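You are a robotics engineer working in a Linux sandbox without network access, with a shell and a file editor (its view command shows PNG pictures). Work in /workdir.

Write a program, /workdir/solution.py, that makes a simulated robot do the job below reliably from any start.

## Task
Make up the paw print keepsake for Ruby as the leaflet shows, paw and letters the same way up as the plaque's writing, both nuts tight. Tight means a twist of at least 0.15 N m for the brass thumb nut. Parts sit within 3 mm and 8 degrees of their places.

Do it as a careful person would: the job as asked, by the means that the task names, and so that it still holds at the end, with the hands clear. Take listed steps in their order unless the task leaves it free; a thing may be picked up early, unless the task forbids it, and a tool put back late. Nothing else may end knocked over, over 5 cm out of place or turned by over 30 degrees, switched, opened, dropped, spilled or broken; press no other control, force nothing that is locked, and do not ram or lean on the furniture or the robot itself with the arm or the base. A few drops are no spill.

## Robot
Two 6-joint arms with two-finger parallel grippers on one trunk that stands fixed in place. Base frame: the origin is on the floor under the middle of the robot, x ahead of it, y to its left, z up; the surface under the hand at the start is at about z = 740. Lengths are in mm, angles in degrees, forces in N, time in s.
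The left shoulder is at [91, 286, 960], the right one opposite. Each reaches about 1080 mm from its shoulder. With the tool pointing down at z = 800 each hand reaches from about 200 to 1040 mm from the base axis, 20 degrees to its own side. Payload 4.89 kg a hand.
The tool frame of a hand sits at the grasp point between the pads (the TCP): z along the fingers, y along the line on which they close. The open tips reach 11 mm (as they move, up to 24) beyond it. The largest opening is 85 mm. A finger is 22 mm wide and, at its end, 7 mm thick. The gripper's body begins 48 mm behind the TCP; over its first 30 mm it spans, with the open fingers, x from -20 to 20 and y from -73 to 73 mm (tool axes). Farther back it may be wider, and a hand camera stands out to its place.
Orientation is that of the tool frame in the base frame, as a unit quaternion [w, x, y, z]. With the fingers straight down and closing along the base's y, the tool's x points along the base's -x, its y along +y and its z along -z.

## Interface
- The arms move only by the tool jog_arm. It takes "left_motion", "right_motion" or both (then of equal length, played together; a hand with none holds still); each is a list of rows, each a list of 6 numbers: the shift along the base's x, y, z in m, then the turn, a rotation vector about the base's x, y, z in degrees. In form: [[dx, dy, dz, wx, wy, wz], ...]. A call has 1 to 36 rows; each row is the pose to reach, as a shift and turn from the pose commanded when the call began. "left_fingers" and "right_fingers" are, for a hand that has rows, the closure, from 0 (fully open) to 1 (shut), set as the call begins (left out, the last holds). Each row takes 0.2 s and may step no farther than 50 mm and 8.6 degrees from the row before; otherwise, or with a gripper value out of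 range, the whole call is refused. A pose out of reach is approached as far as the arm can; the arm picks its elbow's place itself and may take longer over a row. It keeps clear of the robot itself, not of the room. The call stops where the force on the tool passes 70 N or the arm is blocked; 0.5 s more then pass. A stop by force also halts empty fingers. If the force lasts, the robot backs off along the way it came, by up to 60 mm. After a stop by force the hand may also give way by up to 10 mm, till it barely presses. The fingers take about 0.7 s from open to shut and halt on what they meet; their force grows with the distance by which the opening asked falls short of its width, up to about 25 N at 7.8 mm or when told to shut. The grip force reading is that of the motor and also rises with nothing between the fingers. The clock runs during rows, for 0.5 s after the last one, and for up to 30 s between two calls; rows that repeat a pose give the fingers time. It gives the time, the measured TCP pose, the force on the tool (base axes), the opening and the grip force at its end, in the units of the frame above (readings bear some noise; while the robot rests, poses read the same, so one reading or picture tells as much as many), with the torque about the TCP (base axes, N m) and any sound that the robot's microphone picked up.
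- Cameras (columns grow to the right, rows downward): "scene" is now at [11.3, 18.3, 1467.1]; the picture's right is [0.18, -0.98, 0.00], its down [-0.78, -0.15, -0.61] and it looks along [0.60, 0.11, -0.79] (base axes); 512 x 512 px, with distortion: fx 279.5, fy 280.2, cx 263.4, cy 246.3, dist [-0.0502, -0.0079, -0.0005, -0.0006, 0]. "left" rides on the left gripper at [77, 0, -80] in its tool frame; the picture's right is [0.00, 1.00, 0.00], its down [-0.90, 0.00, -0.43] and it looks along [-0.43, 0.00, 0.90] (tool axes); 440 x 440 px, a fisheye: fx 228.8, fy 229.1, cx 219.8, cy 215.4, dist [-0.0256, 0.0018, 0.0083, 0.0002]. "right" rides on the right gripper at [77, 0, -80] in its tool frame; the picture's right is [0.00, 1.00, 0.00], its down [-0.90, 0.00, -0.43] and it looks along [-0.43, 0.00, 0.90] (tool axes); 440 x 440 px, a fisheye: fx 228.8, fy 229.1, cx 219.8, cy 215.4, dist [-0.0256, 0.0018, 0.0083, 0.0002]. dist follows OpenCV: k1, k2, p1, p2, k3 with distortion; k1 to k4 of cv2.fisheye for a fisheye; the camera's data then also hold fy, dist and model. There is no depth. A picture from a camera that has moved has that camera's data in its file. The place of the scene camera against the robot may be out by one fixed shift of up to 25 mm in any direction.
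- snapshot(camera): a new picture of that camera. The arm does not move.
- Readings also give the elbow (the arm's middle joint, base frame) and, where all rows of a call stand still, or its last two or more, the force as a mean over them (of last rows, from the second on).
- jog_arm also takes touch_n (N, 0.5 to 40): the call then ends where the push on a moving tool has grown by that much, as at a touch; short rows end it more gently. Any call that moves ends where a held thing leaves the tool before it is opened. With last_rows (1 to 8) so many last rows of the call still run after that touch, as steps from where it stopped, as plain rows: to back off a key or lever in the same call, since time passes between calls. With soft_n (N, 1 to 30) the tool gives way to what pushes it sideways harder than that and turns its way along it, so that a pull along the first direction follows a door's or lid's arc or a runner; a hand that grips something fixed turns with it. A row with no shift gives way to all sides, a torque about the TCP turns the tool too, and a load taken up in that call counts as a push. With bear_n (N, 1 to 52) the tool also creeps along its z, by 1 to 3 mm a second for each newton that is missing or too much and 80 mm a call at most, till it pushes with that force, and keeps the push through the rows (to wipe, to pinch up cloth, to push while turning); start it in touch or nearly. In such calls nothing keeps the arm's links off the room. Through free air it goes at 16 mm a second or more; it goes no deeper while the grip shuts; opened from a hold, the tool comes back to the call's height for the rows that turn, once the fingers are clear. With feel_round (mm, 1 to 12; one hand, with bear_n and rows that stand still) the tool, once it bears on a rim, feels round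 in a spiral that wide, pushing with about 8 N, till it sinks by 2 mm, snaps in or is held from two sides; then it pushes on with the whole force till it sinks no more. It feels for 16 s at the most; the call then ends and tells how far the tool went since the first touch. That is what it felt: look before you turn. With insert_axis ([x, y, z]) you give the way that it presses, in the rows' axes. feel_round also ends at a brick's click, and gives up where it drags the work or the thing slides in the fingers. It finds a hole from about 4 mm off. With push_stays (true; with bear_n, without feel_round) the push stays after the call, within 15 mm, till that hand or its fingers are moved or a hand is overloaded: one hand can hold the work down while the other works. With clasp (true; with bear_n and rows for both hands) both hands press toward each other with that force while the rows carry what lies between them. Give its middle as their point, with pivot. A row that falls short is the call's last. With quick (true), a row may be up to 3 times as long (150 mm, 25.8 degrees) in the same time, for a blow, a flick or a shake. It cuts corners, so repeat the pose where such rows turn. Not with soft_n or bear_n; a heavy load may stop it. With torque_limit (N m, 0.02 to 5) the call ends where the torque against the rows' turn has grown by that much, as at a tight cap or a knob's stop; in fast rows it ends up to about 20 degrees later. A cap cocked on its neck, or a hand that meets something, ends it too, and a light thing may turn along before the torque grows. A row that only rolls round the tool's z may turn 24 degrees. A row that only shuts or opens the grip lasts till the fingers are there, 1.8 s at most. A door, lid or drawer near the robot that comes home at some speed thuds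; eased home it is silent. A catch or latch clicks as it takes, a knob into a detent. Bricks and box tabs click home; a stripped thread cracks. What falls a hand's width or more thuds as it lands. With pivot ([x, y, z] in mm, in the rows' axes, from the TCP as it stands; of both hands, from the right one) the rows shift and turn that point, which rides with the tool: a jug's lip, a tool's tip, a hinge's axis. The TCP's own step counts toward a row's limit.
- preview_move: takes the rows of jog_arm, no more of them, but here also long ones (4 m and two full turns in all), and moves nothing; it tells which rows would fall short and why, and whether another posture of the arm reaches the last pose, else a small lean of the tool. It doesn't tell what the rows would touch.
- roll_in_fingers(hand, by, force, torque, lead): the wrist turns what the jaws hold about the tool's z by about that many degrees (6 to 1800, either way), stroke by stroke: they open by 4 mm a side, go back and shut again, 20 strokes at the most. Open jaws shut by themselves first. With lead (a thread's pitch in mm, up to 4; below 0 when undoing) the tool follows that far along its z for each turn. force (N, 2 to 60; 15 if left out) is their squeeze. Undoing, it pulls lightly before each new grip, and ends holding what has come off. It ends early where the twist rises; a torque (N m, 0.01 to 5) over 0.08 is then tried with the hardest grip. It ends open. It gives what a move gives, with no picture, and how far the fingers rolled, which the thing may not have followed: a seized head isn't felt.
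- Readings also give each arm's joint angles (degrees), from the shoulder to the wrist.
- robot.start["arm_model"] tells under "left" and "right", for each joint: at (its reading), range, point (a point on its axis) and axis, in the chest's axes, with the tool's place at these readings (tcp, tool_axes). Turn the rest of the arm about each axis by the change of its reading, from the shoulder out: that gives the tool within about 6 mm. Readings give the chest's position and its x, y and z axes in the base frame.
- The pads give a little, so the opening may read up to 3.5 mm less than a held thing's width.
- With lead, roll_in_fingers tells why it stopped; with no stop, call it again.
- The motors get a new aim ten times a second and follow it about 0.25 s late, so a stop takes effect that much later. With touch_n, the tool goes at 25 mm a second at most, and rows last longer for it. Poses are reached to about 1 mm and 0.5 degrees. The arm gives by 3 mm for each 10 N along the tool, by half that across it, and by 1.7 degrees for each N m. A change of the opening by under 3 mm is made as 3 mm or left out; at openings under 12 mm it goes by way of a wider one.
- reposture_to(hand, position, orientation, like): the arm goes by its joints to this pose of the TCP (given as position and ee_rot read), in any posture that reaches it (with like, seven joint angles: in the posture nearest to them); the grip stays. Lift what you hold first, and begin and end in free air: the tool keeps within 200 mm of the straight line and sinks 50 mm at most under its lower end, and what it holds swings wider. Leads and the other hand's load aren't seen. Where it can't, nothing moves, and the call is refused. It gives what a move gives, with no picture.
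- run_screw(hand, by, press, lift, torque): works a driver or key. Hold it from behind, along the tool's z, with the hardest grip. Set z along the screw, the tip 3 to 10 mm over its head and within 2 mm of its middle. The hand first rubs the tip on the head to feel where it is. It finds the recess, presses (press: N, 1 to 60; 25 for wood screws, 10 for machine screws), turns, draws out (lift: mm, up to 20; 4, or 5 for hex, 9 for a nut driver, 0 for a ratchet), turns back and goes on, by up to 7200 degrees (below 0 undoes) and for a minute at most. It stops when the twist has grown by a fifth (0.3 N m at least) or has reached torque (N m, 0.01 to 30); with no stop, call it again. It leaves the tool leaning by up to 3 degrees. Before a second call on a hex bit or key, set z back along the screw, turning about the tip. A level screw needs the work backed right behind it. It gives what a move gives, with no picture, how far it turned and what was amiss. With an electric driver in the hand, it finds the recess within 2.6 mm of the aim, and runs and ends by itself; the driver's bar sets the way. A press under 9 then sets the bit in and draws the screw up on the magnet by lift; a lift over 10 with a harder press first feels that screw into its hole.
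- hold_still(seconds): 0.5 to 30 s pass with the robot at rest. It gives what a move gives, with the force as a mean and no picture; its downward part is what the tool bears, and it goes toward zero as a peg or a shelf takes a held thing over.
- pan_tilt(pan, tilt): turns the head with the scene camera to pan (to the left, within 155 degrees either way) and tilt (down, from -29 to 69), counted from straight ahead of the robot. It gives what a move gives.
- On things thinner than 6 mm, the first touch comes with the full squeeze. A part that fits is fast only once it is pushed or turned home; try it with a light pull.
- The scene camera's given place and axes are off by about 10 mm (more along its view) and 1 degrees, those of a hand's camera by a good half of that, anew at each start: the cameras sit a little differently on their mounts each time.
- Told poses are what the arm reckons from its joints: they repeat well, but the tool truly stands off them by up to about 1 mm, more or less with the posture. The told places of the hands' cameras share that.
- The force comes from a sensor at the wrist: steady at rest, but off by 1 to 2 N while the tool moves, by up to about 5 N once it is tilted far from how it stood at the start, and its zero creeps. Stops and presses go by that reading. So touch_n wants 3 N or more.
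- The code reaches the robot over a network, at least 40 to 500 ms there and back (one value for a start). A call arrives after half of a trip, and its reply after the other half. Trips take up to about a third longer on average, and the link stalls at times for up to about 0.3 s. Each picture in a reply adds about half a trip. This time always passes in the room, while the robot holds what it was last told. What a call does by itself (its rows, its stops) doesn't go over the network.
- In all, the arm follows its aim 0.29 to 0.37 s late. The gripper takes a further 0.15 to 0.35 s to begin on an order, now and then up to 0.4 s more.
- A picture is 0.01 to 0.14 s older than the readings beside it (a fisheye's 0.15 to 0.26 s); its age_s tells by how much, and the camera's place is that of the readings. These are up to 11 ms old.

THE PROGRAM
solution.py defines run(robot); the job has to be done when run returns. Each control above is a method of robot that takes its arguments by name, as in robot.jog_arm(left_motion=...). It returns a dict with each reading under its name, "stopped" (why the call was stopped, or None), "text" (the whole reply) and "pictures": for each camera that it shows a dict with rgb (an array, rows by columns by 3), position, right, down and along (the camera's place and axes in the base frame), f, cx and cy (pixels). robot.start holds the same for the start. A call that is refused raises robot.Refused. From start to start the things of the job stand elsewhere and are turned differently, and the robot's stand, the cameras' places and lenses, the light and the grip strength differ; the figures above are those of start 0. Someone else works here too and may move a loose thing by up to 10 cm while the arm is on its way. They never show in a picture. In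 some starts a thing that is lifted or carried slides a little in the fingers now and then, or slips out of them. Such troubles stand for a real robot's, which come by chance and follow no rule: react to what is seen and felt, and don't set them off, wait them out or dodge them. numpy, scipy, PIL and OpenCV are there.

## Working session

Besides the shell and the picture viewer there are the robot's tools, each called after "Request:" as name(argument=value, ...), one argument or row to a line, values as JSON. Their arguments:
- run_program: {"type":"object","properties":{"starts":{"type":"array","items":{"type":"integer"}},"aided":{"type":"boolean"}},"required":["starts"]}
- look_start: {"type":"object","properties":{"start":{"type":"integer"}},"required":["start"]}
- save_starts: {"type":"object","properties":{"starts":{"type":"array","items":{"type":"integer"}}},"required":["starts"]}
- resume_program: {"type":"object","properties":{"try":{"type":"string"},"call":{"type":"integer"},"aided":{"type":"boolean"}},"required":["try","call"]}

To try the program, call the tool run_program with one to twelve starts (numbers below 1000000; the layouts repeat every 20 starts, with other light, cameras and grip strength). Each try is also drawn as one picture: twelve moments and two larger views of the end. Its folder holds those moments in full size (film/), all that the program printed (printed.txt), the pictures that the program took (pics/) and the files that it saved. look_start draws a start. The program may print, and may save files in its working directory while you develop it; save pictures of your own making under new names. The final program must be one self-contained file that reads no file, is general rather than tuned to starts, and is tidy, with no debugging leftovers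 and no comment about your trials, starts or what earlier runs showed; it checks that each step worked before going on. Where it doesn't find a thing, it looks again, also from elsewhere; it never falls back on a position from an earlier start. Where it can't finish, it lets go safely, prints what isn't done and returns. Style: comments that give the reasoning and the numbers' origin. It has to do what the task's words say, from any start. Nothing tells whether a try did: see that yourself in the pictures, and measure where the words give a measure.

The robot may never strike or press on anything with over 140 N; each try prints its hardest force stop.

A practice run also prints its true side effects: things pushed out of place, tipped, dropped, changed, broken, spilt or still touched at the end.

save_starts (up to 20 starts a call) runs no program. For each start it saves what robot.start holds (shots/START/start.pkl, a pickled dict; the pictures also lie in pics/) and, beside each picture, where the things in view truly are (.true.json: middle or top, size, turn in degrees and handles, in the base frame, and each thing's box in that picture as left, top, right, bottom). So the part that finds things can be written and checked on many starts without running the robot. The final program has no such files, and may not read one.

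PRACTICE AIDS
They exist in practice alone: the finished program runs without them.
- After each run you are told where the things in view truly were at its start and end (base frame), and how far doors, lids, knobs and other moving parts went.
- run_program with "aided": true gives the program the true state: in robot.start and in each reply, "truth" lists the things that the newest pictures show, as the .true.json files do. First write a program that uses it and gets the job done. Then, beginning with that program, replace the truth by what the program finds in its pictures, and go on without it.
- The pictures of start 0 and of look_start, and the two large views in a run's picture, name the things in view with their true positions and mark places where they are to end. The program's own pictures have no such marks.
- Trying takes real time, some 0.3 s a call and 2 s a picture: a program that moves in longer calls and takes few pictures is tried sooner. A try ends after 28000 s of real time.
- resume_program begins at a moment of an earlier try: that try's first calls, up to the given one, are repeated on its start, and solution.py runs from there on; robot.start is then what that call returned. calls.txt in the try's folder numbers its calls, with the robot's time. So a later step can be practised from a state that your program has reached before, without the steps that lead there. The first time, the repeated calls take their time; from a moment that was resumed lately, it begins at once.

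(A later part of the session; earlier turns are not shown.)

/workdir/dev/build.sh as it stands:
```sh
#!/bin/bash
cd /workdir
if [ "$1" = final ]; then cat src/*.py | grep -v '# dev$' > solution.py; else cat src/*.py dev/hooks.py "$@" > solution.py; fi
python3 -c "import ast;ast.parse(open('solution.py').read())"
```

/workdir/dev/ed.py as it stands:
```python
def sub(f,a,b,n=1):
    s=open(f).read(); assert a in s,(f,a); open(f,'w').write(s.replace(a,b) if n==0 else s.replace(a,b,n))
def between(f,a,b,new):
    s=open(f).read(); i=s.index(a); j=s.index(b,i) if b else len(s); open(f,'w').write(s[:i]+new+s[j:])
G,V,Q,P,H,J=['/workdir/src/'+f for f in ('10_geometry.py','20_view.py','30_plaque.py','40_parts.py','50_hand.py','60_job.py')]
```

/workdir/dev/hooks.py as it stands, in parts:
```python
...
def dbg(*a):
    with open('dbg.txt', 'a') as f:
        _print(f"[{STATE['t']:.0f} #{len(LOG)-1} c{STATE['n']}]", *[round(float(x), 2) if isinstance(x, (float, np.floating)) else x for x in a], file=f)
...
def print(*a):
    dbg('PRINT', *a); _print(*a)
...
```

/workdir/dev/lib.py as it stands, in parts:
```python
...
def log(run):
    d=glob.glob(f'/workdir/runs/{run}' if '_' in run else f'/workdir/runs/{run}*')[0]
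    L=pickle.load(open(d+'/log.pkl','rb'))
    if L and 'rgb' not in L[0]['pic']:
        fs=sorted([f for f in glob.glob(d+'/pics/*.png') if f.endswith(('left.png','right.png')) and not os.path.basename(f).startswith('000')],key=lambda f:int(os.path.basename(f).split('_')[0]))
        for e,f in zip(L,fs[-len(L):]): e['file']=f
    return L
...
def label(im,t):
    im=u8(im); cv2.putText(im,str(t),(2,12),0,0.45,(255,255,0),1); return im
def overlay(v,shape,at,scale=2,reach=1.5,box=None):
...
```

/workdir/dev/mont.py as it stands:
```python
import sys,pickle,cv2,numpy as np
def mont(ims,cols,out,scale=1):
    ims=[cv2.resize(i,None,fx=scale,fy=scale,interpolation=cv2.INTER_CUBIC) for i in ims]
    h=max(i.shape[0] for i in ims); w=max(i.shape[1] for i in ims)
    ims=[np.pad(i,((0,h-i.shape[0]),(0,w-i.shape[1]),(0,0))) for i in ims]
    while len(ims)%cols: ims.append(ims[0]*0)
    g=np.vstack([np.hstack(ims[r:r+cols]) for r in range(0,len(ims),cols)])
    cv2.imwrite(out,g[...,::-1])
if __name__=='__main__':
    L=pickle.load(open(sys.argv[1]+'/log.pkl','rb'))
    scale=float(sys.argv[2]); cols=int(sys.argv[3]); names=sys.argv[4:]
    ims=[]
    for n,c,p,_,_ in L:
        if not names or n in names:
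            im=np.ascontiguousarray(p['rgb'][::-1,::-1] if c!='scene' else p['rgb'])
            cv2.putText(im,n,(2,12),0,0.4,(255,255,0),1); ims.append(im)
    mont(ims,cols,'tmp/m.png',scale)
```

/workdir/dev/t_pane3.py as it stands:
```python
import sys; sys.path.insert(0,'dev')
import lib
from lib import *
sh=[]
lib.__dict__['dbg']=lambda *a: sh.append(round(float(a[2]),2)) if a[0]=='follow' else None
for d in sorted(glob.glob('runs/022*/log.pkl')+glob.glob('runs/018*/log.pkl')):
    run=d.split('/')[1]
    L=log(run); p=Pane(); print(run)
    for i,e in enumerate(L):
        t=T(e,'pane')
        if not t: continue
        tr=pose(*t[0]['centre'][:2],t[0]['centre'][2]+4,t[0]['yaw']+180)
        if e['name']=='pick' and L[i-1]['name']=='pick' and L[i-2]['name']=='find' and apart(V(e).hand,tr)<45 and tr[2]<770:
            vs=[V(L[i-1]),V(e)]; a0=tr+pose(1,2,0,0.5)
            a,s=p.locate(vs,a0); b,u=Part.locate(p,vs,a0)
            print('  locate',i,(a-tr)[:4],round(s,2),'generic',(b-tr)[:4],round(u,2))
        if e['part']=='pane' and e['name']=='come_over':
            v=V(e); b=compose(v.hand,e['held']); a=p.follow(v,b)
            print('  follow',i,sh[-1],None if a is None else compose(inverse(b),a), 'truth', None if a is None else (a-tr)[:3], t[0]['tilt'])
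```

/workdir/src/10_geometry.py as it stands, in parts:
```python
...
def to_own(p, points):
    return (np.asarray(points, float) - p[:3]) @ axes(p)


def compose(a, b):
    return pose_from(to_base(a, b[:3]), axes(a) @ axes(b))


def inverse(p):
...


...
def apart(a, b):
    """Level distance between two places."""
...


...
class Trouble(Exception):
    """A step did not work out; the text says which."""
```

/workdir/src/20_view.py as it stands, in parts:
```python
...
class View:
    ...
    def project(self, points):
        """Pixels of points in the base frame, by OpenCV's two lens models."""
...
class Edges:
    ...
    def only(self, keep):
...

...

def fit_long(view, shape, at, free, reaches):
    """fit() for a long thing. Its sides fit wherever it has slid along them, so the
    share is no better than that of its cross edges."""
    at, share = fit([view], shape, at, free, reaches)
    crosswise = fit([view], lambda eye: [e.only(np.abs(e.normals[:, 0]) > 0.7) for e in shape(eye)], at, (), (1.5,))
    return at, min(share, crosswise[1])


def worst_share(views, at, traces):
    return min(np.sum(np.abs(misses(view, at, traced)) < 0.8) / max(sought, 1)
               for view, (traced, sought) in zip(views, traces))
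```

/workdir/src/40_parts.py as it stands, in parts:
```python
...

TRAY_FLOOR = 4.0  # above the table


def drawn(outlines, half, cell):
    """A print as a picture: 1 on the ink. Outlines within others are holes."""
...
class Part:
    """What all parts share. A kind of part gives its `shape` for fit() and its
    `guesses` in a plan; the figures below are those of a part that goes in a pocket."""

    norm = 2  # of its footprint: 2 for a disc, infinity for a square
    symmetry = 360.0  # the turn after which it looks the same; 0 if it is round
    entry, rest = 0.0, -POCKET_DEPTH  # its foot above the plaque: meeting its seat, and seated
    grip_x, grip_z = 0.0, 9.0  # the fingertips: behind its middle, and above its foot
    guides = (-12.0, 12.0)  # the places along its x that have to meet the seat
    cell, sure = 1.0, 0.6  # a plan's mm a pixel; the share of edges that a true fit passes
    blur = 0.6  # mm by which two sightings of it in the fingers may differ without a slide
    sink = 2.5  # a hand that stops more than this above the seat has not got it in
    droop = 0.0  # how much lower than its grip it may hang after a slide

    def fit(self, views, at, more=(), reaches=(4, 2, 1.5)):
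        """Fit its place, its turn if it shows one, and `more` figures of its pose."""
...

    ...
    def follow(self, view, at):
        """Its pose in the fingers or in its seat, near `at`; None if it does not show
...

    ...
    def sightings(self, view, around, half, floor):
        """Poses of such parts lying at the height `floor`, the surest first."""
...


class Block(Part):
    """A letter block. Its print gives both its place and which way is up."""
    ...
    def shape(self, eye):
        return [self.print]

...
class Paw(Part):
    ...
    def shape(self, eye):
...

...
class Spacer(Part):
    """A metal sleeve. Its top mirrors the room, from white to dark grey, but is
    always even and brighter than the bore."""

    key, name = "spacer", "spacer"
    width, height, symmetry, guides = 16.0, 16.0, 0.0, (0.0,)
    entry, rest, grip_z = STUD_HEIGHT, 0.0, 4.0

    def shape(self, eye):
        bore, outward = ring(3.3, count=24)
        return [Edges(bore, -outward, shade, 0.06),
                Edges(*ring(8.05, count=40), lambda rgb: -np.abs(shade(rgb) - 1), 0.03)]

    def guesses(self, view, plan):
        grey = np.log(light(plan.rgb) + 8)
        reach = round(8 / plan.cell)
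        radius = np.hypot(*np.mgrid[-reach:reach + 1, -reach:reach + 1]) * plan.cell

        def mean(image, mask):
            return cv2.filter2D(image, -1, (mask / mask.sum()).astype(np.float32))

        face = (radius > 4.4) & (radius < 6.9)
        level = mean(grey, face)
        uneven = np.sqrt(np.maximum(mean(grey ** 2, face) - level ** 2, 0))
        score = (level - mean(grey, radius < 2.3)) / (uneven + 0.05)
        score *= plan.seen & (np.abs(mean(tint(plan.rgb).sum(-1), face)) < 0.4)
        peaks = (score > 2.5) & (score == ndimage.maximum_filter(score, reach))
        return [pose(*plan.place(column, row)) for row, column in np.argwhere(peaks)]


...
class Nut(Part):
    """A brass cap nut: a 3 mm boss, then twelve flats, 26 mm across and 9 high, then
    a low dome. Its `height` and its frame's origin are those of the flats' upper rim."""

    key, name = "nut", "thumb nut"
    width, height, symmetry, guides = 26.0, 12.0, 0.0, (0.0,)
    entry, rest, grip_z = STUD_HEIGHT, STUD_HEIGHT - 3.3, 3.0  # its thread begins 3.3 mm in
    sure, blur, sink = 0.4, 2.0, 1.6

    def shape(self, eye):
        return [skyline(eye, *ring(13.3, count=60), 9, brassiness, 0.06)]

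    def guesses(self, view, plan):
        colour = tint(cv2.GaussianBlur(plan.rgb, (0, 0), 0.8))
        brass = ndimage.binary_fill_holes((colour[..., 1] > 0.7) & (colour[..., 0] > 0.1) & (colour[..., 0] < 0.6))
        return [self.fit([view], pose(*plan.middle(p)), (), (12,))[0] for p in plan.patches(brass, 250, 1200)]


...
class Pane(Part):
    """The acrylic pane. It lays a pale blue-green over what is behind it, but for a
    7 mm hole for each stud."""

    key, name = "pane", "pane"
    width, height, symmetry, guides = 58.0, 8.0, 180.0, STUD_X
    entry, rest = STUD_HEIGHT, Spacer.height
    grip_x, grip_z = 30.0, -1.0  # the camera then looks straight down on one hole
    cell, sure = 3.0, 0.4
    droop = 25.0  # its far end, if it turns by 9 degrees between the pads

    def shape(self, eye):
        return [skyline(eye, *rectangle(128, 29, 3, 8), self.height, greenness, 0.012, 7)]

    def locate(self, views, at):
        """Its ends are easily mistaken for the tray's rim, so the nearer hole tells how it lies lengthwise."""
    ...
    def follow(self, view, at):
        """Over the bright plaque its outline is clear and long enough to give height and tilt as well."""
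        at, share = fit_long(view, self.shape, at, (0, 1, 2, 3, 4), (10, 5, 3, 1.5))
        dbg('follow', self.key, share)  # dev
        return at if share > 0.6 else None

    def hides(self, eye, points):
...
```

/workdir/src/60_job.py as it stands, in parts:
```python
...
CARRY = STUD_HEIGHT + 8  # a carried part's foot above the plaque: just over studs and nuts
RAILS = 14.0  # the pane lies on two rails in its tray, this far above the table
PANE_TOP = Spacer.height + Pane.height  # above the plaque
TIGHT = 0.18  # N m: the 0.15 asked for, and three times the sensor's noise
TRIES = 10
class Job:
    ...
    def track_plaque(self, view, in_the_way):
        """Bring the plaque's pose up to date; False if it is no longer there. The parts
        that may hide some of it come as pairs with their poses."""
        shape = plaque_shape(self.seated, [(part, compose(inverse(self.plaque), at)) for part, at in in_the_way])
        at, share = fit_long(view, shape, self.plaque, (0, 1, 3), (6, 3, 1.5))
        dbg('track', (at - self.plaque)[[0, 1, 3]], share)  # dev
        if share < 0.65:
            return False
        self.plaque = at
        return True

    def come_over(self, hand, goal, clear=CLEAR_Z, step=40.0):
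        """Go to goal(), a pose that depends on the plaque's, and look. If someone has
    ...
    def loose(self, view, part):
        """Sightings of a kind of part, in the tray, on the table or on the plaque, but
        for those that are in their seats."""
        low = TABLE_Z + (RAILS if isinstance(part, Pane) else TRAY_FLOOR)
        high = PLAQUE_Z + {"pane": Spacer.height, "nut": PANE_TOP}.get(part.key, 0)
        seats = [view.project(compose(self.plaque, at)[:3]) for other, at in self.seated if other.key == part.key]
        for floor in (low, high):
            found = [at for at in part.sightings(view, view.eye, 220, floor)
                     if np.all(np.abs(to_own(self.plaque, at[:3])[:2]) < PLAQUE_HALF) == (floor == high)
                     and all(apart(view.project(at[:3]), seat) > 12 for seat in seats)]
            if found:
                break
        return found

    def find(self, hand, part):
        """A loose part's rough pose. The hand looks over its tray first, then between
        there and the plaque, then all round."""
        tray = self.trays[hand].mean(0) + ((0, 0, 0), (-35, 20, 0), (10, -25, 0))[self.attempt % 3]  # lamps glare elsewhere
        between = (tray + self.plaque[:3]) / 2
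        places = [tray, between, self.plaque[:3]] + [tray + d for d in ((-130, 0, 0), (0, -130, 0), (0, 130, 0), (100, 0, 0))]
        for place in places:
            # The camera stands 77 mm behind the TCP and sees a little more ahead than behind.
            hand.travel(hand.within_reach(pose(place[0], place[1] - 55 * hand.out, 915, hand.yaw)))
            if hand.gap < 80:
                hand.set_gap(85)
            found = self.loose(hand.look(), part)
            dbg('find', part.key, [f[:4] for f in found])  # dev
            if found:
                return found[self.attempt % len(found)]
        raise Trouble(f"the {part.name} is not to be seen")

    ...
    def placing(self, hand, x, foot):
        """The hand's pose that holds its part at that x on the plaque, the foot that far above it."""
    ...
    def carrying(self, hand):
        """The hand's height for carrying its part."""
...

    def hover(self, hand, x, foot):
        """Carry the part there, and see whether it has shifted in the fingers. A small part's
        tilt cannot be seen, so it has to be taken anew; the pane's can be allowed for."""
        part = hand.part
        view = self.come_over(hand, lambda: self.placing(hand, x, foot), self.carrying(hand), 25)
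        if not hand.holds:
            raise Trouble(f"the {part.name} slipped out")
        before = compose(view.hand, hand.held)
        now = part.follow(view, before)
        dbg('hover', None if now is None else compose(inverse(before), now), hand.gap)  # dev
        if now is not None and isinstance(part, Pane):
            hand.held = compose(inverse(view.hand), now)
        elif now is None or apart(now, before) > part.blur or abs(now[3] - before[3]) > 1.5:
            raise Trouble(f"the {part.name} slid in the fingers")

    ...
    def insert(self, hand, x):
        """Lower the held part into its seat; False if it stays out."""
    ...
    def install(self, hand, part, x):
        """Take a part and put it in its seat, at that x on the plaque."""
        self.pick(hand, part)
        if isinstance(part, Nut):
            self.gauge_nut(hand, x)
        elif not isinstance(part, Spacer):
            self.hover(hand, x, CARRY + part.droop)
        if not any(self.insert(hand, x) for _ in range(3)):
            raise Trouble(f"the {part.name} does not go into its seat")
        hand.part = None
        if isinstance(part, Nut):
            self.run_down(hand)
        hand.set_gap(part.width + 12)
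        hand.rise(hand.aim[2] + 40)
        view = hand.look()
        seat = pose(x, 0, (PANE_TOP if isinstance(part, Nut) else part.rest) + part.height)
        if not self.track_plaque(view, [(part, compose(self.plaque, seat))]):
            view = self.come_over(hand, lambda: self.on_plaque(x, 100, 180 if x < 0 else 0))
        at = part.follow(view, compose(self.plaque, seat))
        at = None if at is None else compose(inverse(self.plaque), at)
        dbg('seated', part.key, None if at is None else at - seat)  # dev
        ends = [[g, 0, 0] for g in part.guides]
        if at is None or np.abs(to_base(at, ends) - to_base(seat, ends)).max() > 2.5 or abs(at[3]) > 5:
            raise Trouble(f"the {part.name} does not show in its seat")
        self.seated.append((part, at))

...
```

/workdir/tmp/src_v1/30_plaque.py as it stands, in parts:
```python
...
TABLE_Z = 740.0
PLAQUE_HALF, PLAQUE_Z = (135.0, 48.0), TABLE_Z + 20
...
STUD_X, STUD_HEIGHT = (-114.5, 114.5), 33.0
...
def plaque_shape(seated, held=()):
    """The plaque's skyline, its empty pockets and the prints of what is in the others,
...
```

View /workdir/tmp/m.png

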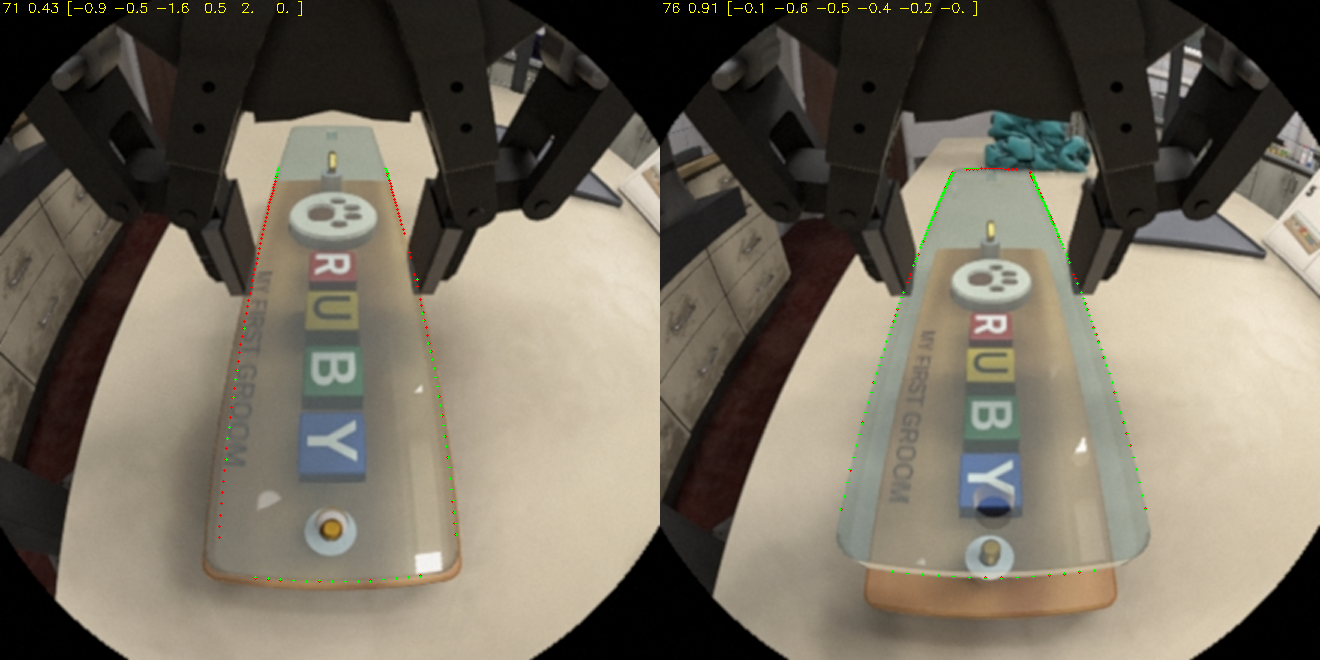

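```bash
cd /workdir; python3 - <<'E'
exec(open('dev/ed.py').read())
sub(P,'''        """Over the bright plaque its outline is clear and long enough to give height and tilt as well."""
        at, share = fit_long(view, self.shape, at, (0, 1, 2, 3, 4), (10, 5, 3, 1.5))
''','''        """Over the bright plaque its outline is clear and long enough to give height and tilt as well.
        A wide search finds it after a slide, a narrow one is safe from the writing beneath it."""
        fits = [fit_long(view, self.shape, at, (0, 1, 2, 3, 4), reaches) for reaches in ((3, 1.5), (10, 5, 3, 1.5))]
        at, share = max(fits, key=lambda f: f[1])
''')
between(V,'def fit_long','def worst_share','''def fit_long(view, shape, at, free, reaches):
    """fit() for a long thing. Its sides fit wherever it has slid along them, so the share
    is no better than that of its cross edges, as far off as they show well."""
    def crosswise(eye):
        return [e.only((np.abs(e.normals[:, 0]) > 0.7) & (np.abs(e.points[:, 0] - eye[0]) < 200)) for e in shape(eye)]

    at, share = fit([view], shape, at, free, reaches)
    return at, min(share, fit([view], crosswise, at, (), (1.5,))[1])


''')
between(J,'        low = TABLE_Z + (RAILS','    def find(self','''        low = TABLE_Z + (RAILS if isinstance(part, Pane) else TRAY_FLOOR)
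        seats = [view.project(compose(self.plaque, at)[:3]) for other, at in self.seated if other.key == part.key]
        for floor in (low, *(PLAQUE_Z + perch for perch in part.perches)):
            found = [at for at in part.sightings(view, view.eye, 220, floor)
                     if np.all(np.abs(to_own(self.plaque, at[:3])[:2]) < PLAQUE_HALF) == (floor != low)
                     and all(apart(view.project(at[:3]), seat) > 12 for seat in seats)]
            if found:
                break
        return found

''')
sub(P,'''    grip_x, grip_z = 0.0, 9.0''','''    perches = (rest, 0.0)  # the same where it may come to lie on the plaque
    grip_x, grip_z = 0.0, 9.0''')
sub(P,'''    entry, rest, grip_z = STUD_HEIGHT, 0.0, 4.0
''','''    entry, rest, perches, grip_z = STUD_HEIGHT, 0.0, (0.0,), 4.0
''')
sub(P,'''    sure, blur, sink = 0.4, 2.0, 1.6
''','''    perches = (PANE_TOP,)
    sure, blur, sink = 0.4, 2.0, 1.6
''')
sub(P,'''    entry, rest = STUD_HEIGHT, Spacer.height
''','''    entry, rest, perches = STUD_HEIGHT, Spacer.height, (Spacer.height,)
''')
sub(P,'''TRAY_FLOOR = 4.0  # above the table
''','''TRAY_FLOOR = 4.0  # above the table
RAILS = 14.0  # the same for the two rails on which the pane lies in its tray
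PANE_TOP = 24.0  # above the plaque: a spacer and the pane
''')
sub(J,'''RAILS = 14.0  # the pane lies on two rails in its tray, this far above the table
PANE_TOP = Spacer.height + Pane.height  # above the plaque
''','')
sub(J,'or abs(at[3]) > 5:','or abs(at[3]) > 4:')
E
cat > dev/t_track.py <<'E'
import sys; sys.path.insert(0,'dev')
import lib
from lib import *
mk=lambda k: {'paw':Paw,'spacer':Spacer,'pane':Pane,'nut':Nut}.get(k,lambda:Block(k))()
for run in sys.argv[1:]:
    L=log(run); out=[]
    for i,e in enumerate(L):
        if e['name'] not in('come_over',): continue
        v=V(e); seated=[(mk(k),a) for k,a in e['seated']]
        held=[(mk(e['part']),compose(inverse(e['plaque']),compose(v.hand,e['held'])))] if e['part'] else []
        out.append(int(100*fit_long(v,plaque_shape(seated,held),e['plaque'],(0,1,3),(6,3,1.5))[1]))
    print(run,out)
E
python3 dev/t_track.py 022_start{21,43,102,107,124,145}; python3 dev/t_pane3.py | grep -A7 022_start107; dev/build.sh
```

```text
022_start21 [95, 100, 96, 88, 86, 86, 89, 79, 85, 88, 96, 96, 98, 95, 91, 93, 93, 89, 91, 93, 98, 90, 86, 91, 85, 87, 90]
022_start43 [97, 93, 100, 93, 94, 76, 73, 95, 92, 96, 99, 93, 92, 96, 96, 97, 93, 98, 100, 92, 86, 92, 86, 83, 88]
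022_start102 [91, 100, 97, 80, 88, 75, 79, 67, 57, 72, 80, 74, 79, 95, 89, 91, 88, 86, 92, 96, 88, 88, 90, 90]
022_start107 [93, 96, 100, 87, 83, 82, 83, 84, 89, 96, 96, 90, 90, 91, 95, 94, 93, 97, 95, 98, 100, 91, 88, 85, 90]
022_start124 [99, 100, 100, 83, 89, 82, 77, 85, 87, 89, 87, 92, 97, 89, 93, 94, 92, 96, 99, 90, 86, 87, 90, 85, 90]
022_start145 [83, 98, 100, 87, 83, 81, 79, 82, 84, 88, 89, 87, 100, 91, 92, 93, 87, 94, 86, 89, 80, 83, 88]
022_start107
  locate 68 [-0.29  0.34  0.18 -0.09] 0.67 generic [-0.29  0.36  0.18 -0.09] 0.67
  follow 70 0.89 [ 0.06 -0.22 -0.38 -0.13 -0.22 -0.  ] truth [-0.61  0.11 -0.92] 0
  follow 71 0.44 None truth None 0
  locate 74 [-0.22  0.31  0.11  0.35] 0.64 generic [-0.21  0.31  0.11  0.34] 0.61
  follow 76 0.91 [-0.13 -0.62 -0.47 -0.41 -0.19 -0.  ] truth [ 0.08 -0.42 -0.42] 0
  follow 77 0.98 [ 0.02  0.13  0.15  0.06  0.09 -0.  ] truth [-0.48 -0.32 -0.66] 0
022_start124
```

```bash
cd /workdir; grep track runs/022_start102/dbg.txt | awk '{printf "%s:%s ", $2, $NF}'; python3 - <<'E'
import sys; sys.path.insert(0,'dev')
from lib import *
mk=lambda k: {'paw':Paw,'spacer':Spacer,'pane':Pane,'nut':Nut}.get(k,lambda:Block(k))()
L=log('022_start107'); ims=[]
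e=L[71]; v=V(e); p=Pane(); b=compose(v.hand,e['held'])
a,s=fit([v],p.shape,b,(0,1,2,3,4),(3,1.5))
ims.append(label(overlay(v,p.shape,a,scale=1.5),f'{s:.2f} {np.round(compose(inverse(b),a),1)}'))
L=log('022_start102'); e=[e for e in L if e['name']=='come_over'][8]; v=V(e)
sh=plaque_shape([(mk(k),a) for k,a in e['seated']],[(mk(e['part']),compose(inverse(e['plaque']),compose(v.hand,e['held'])))])
a,s=fit([v],sh,e['plaque'],(0,1,3),(6,3,1.5))
ims.append(label(overlay(v,sh,a,scale=1.5),f'{s:.2f}'))
cv2.imwrite('tmp/m.png',np.hstack(ims)[...,::-1])
E
```

```text
#8:0.92 #18:0.98 #19:0.96 #20:0.97 #25:0.81 #26:0.88 #27:0.94 #32:0.76 #33:0.8 #34:0.8 #42:0.68 #43:0.58 #45:0.73 #46:0.77 #51:0.81 #52:0.74 #53:0.77 #63:0.79 #64:0.82 #69:0.95 #70:0.92 #75:0.9 #76:0.91 #77:0.88 #82:0.89 #84:0.87 #85:0.87 #90:0.93 #92:0.97 #93:0.99 #94:0.89 #95:0.88 #97:0.91 #98:0.91 
```

View /workdir/tmp/m.png

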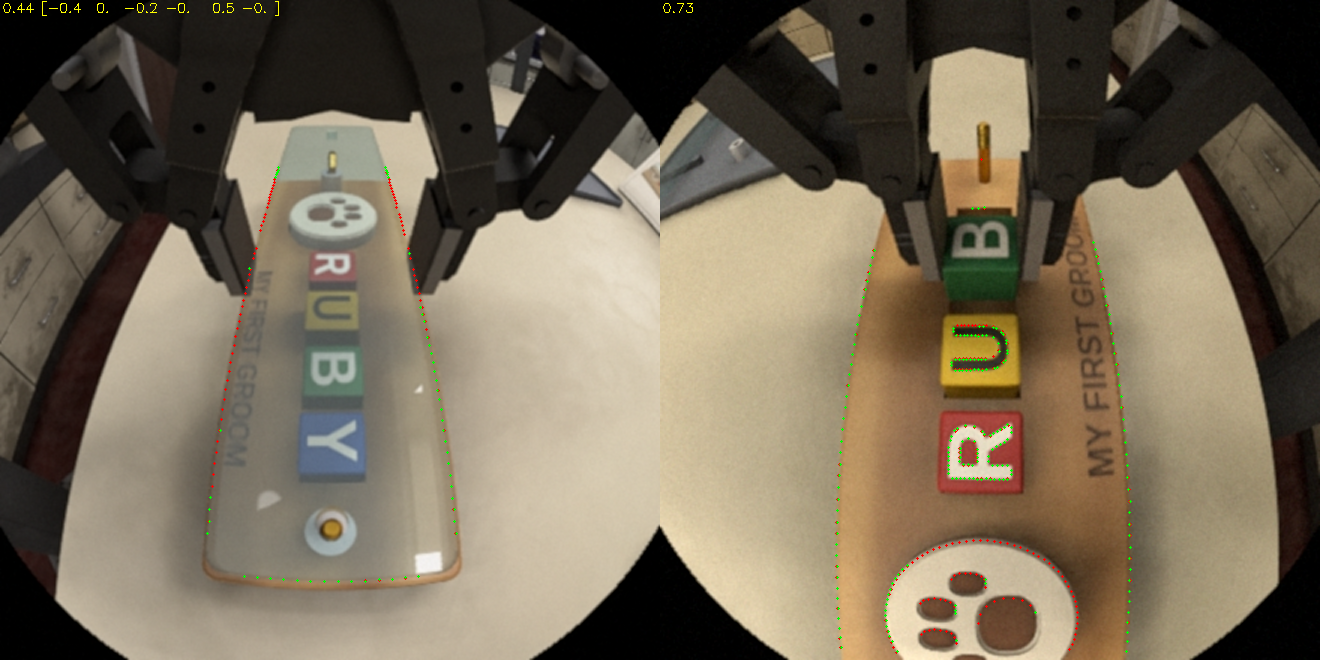

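```bash
cd /workdir; python3 - <<'E'
exec(open('dev/ed.py').read())
between(J,'        view = self.come_over(hand, lambda: self.placing(hand, x, foot), self.carrying','        if now is not None and isinstance','''        for higher in (0, 12):  # its edges may happen to fall on others in one picture
            view = self.come_over(hand, lambda: self.placing(hand, x, foot + higher), self.carrying(hand), 25)
            if not hand.holds:
                raise Trouble(f"the {part.name} slipped out")
            before = compose(view.hand, hand.held)
            now = part.follow(view, before)
            dbg('hover', None if now is None else compose(inverse(before), now), hand.gap)  # dev
            if now is not None:
                break
''')
sub(J,'        if share < 0.65:\n            return False','        if share < 0.5:\n            return False')
E
dev/build.sh
```

```text
(no output)
```

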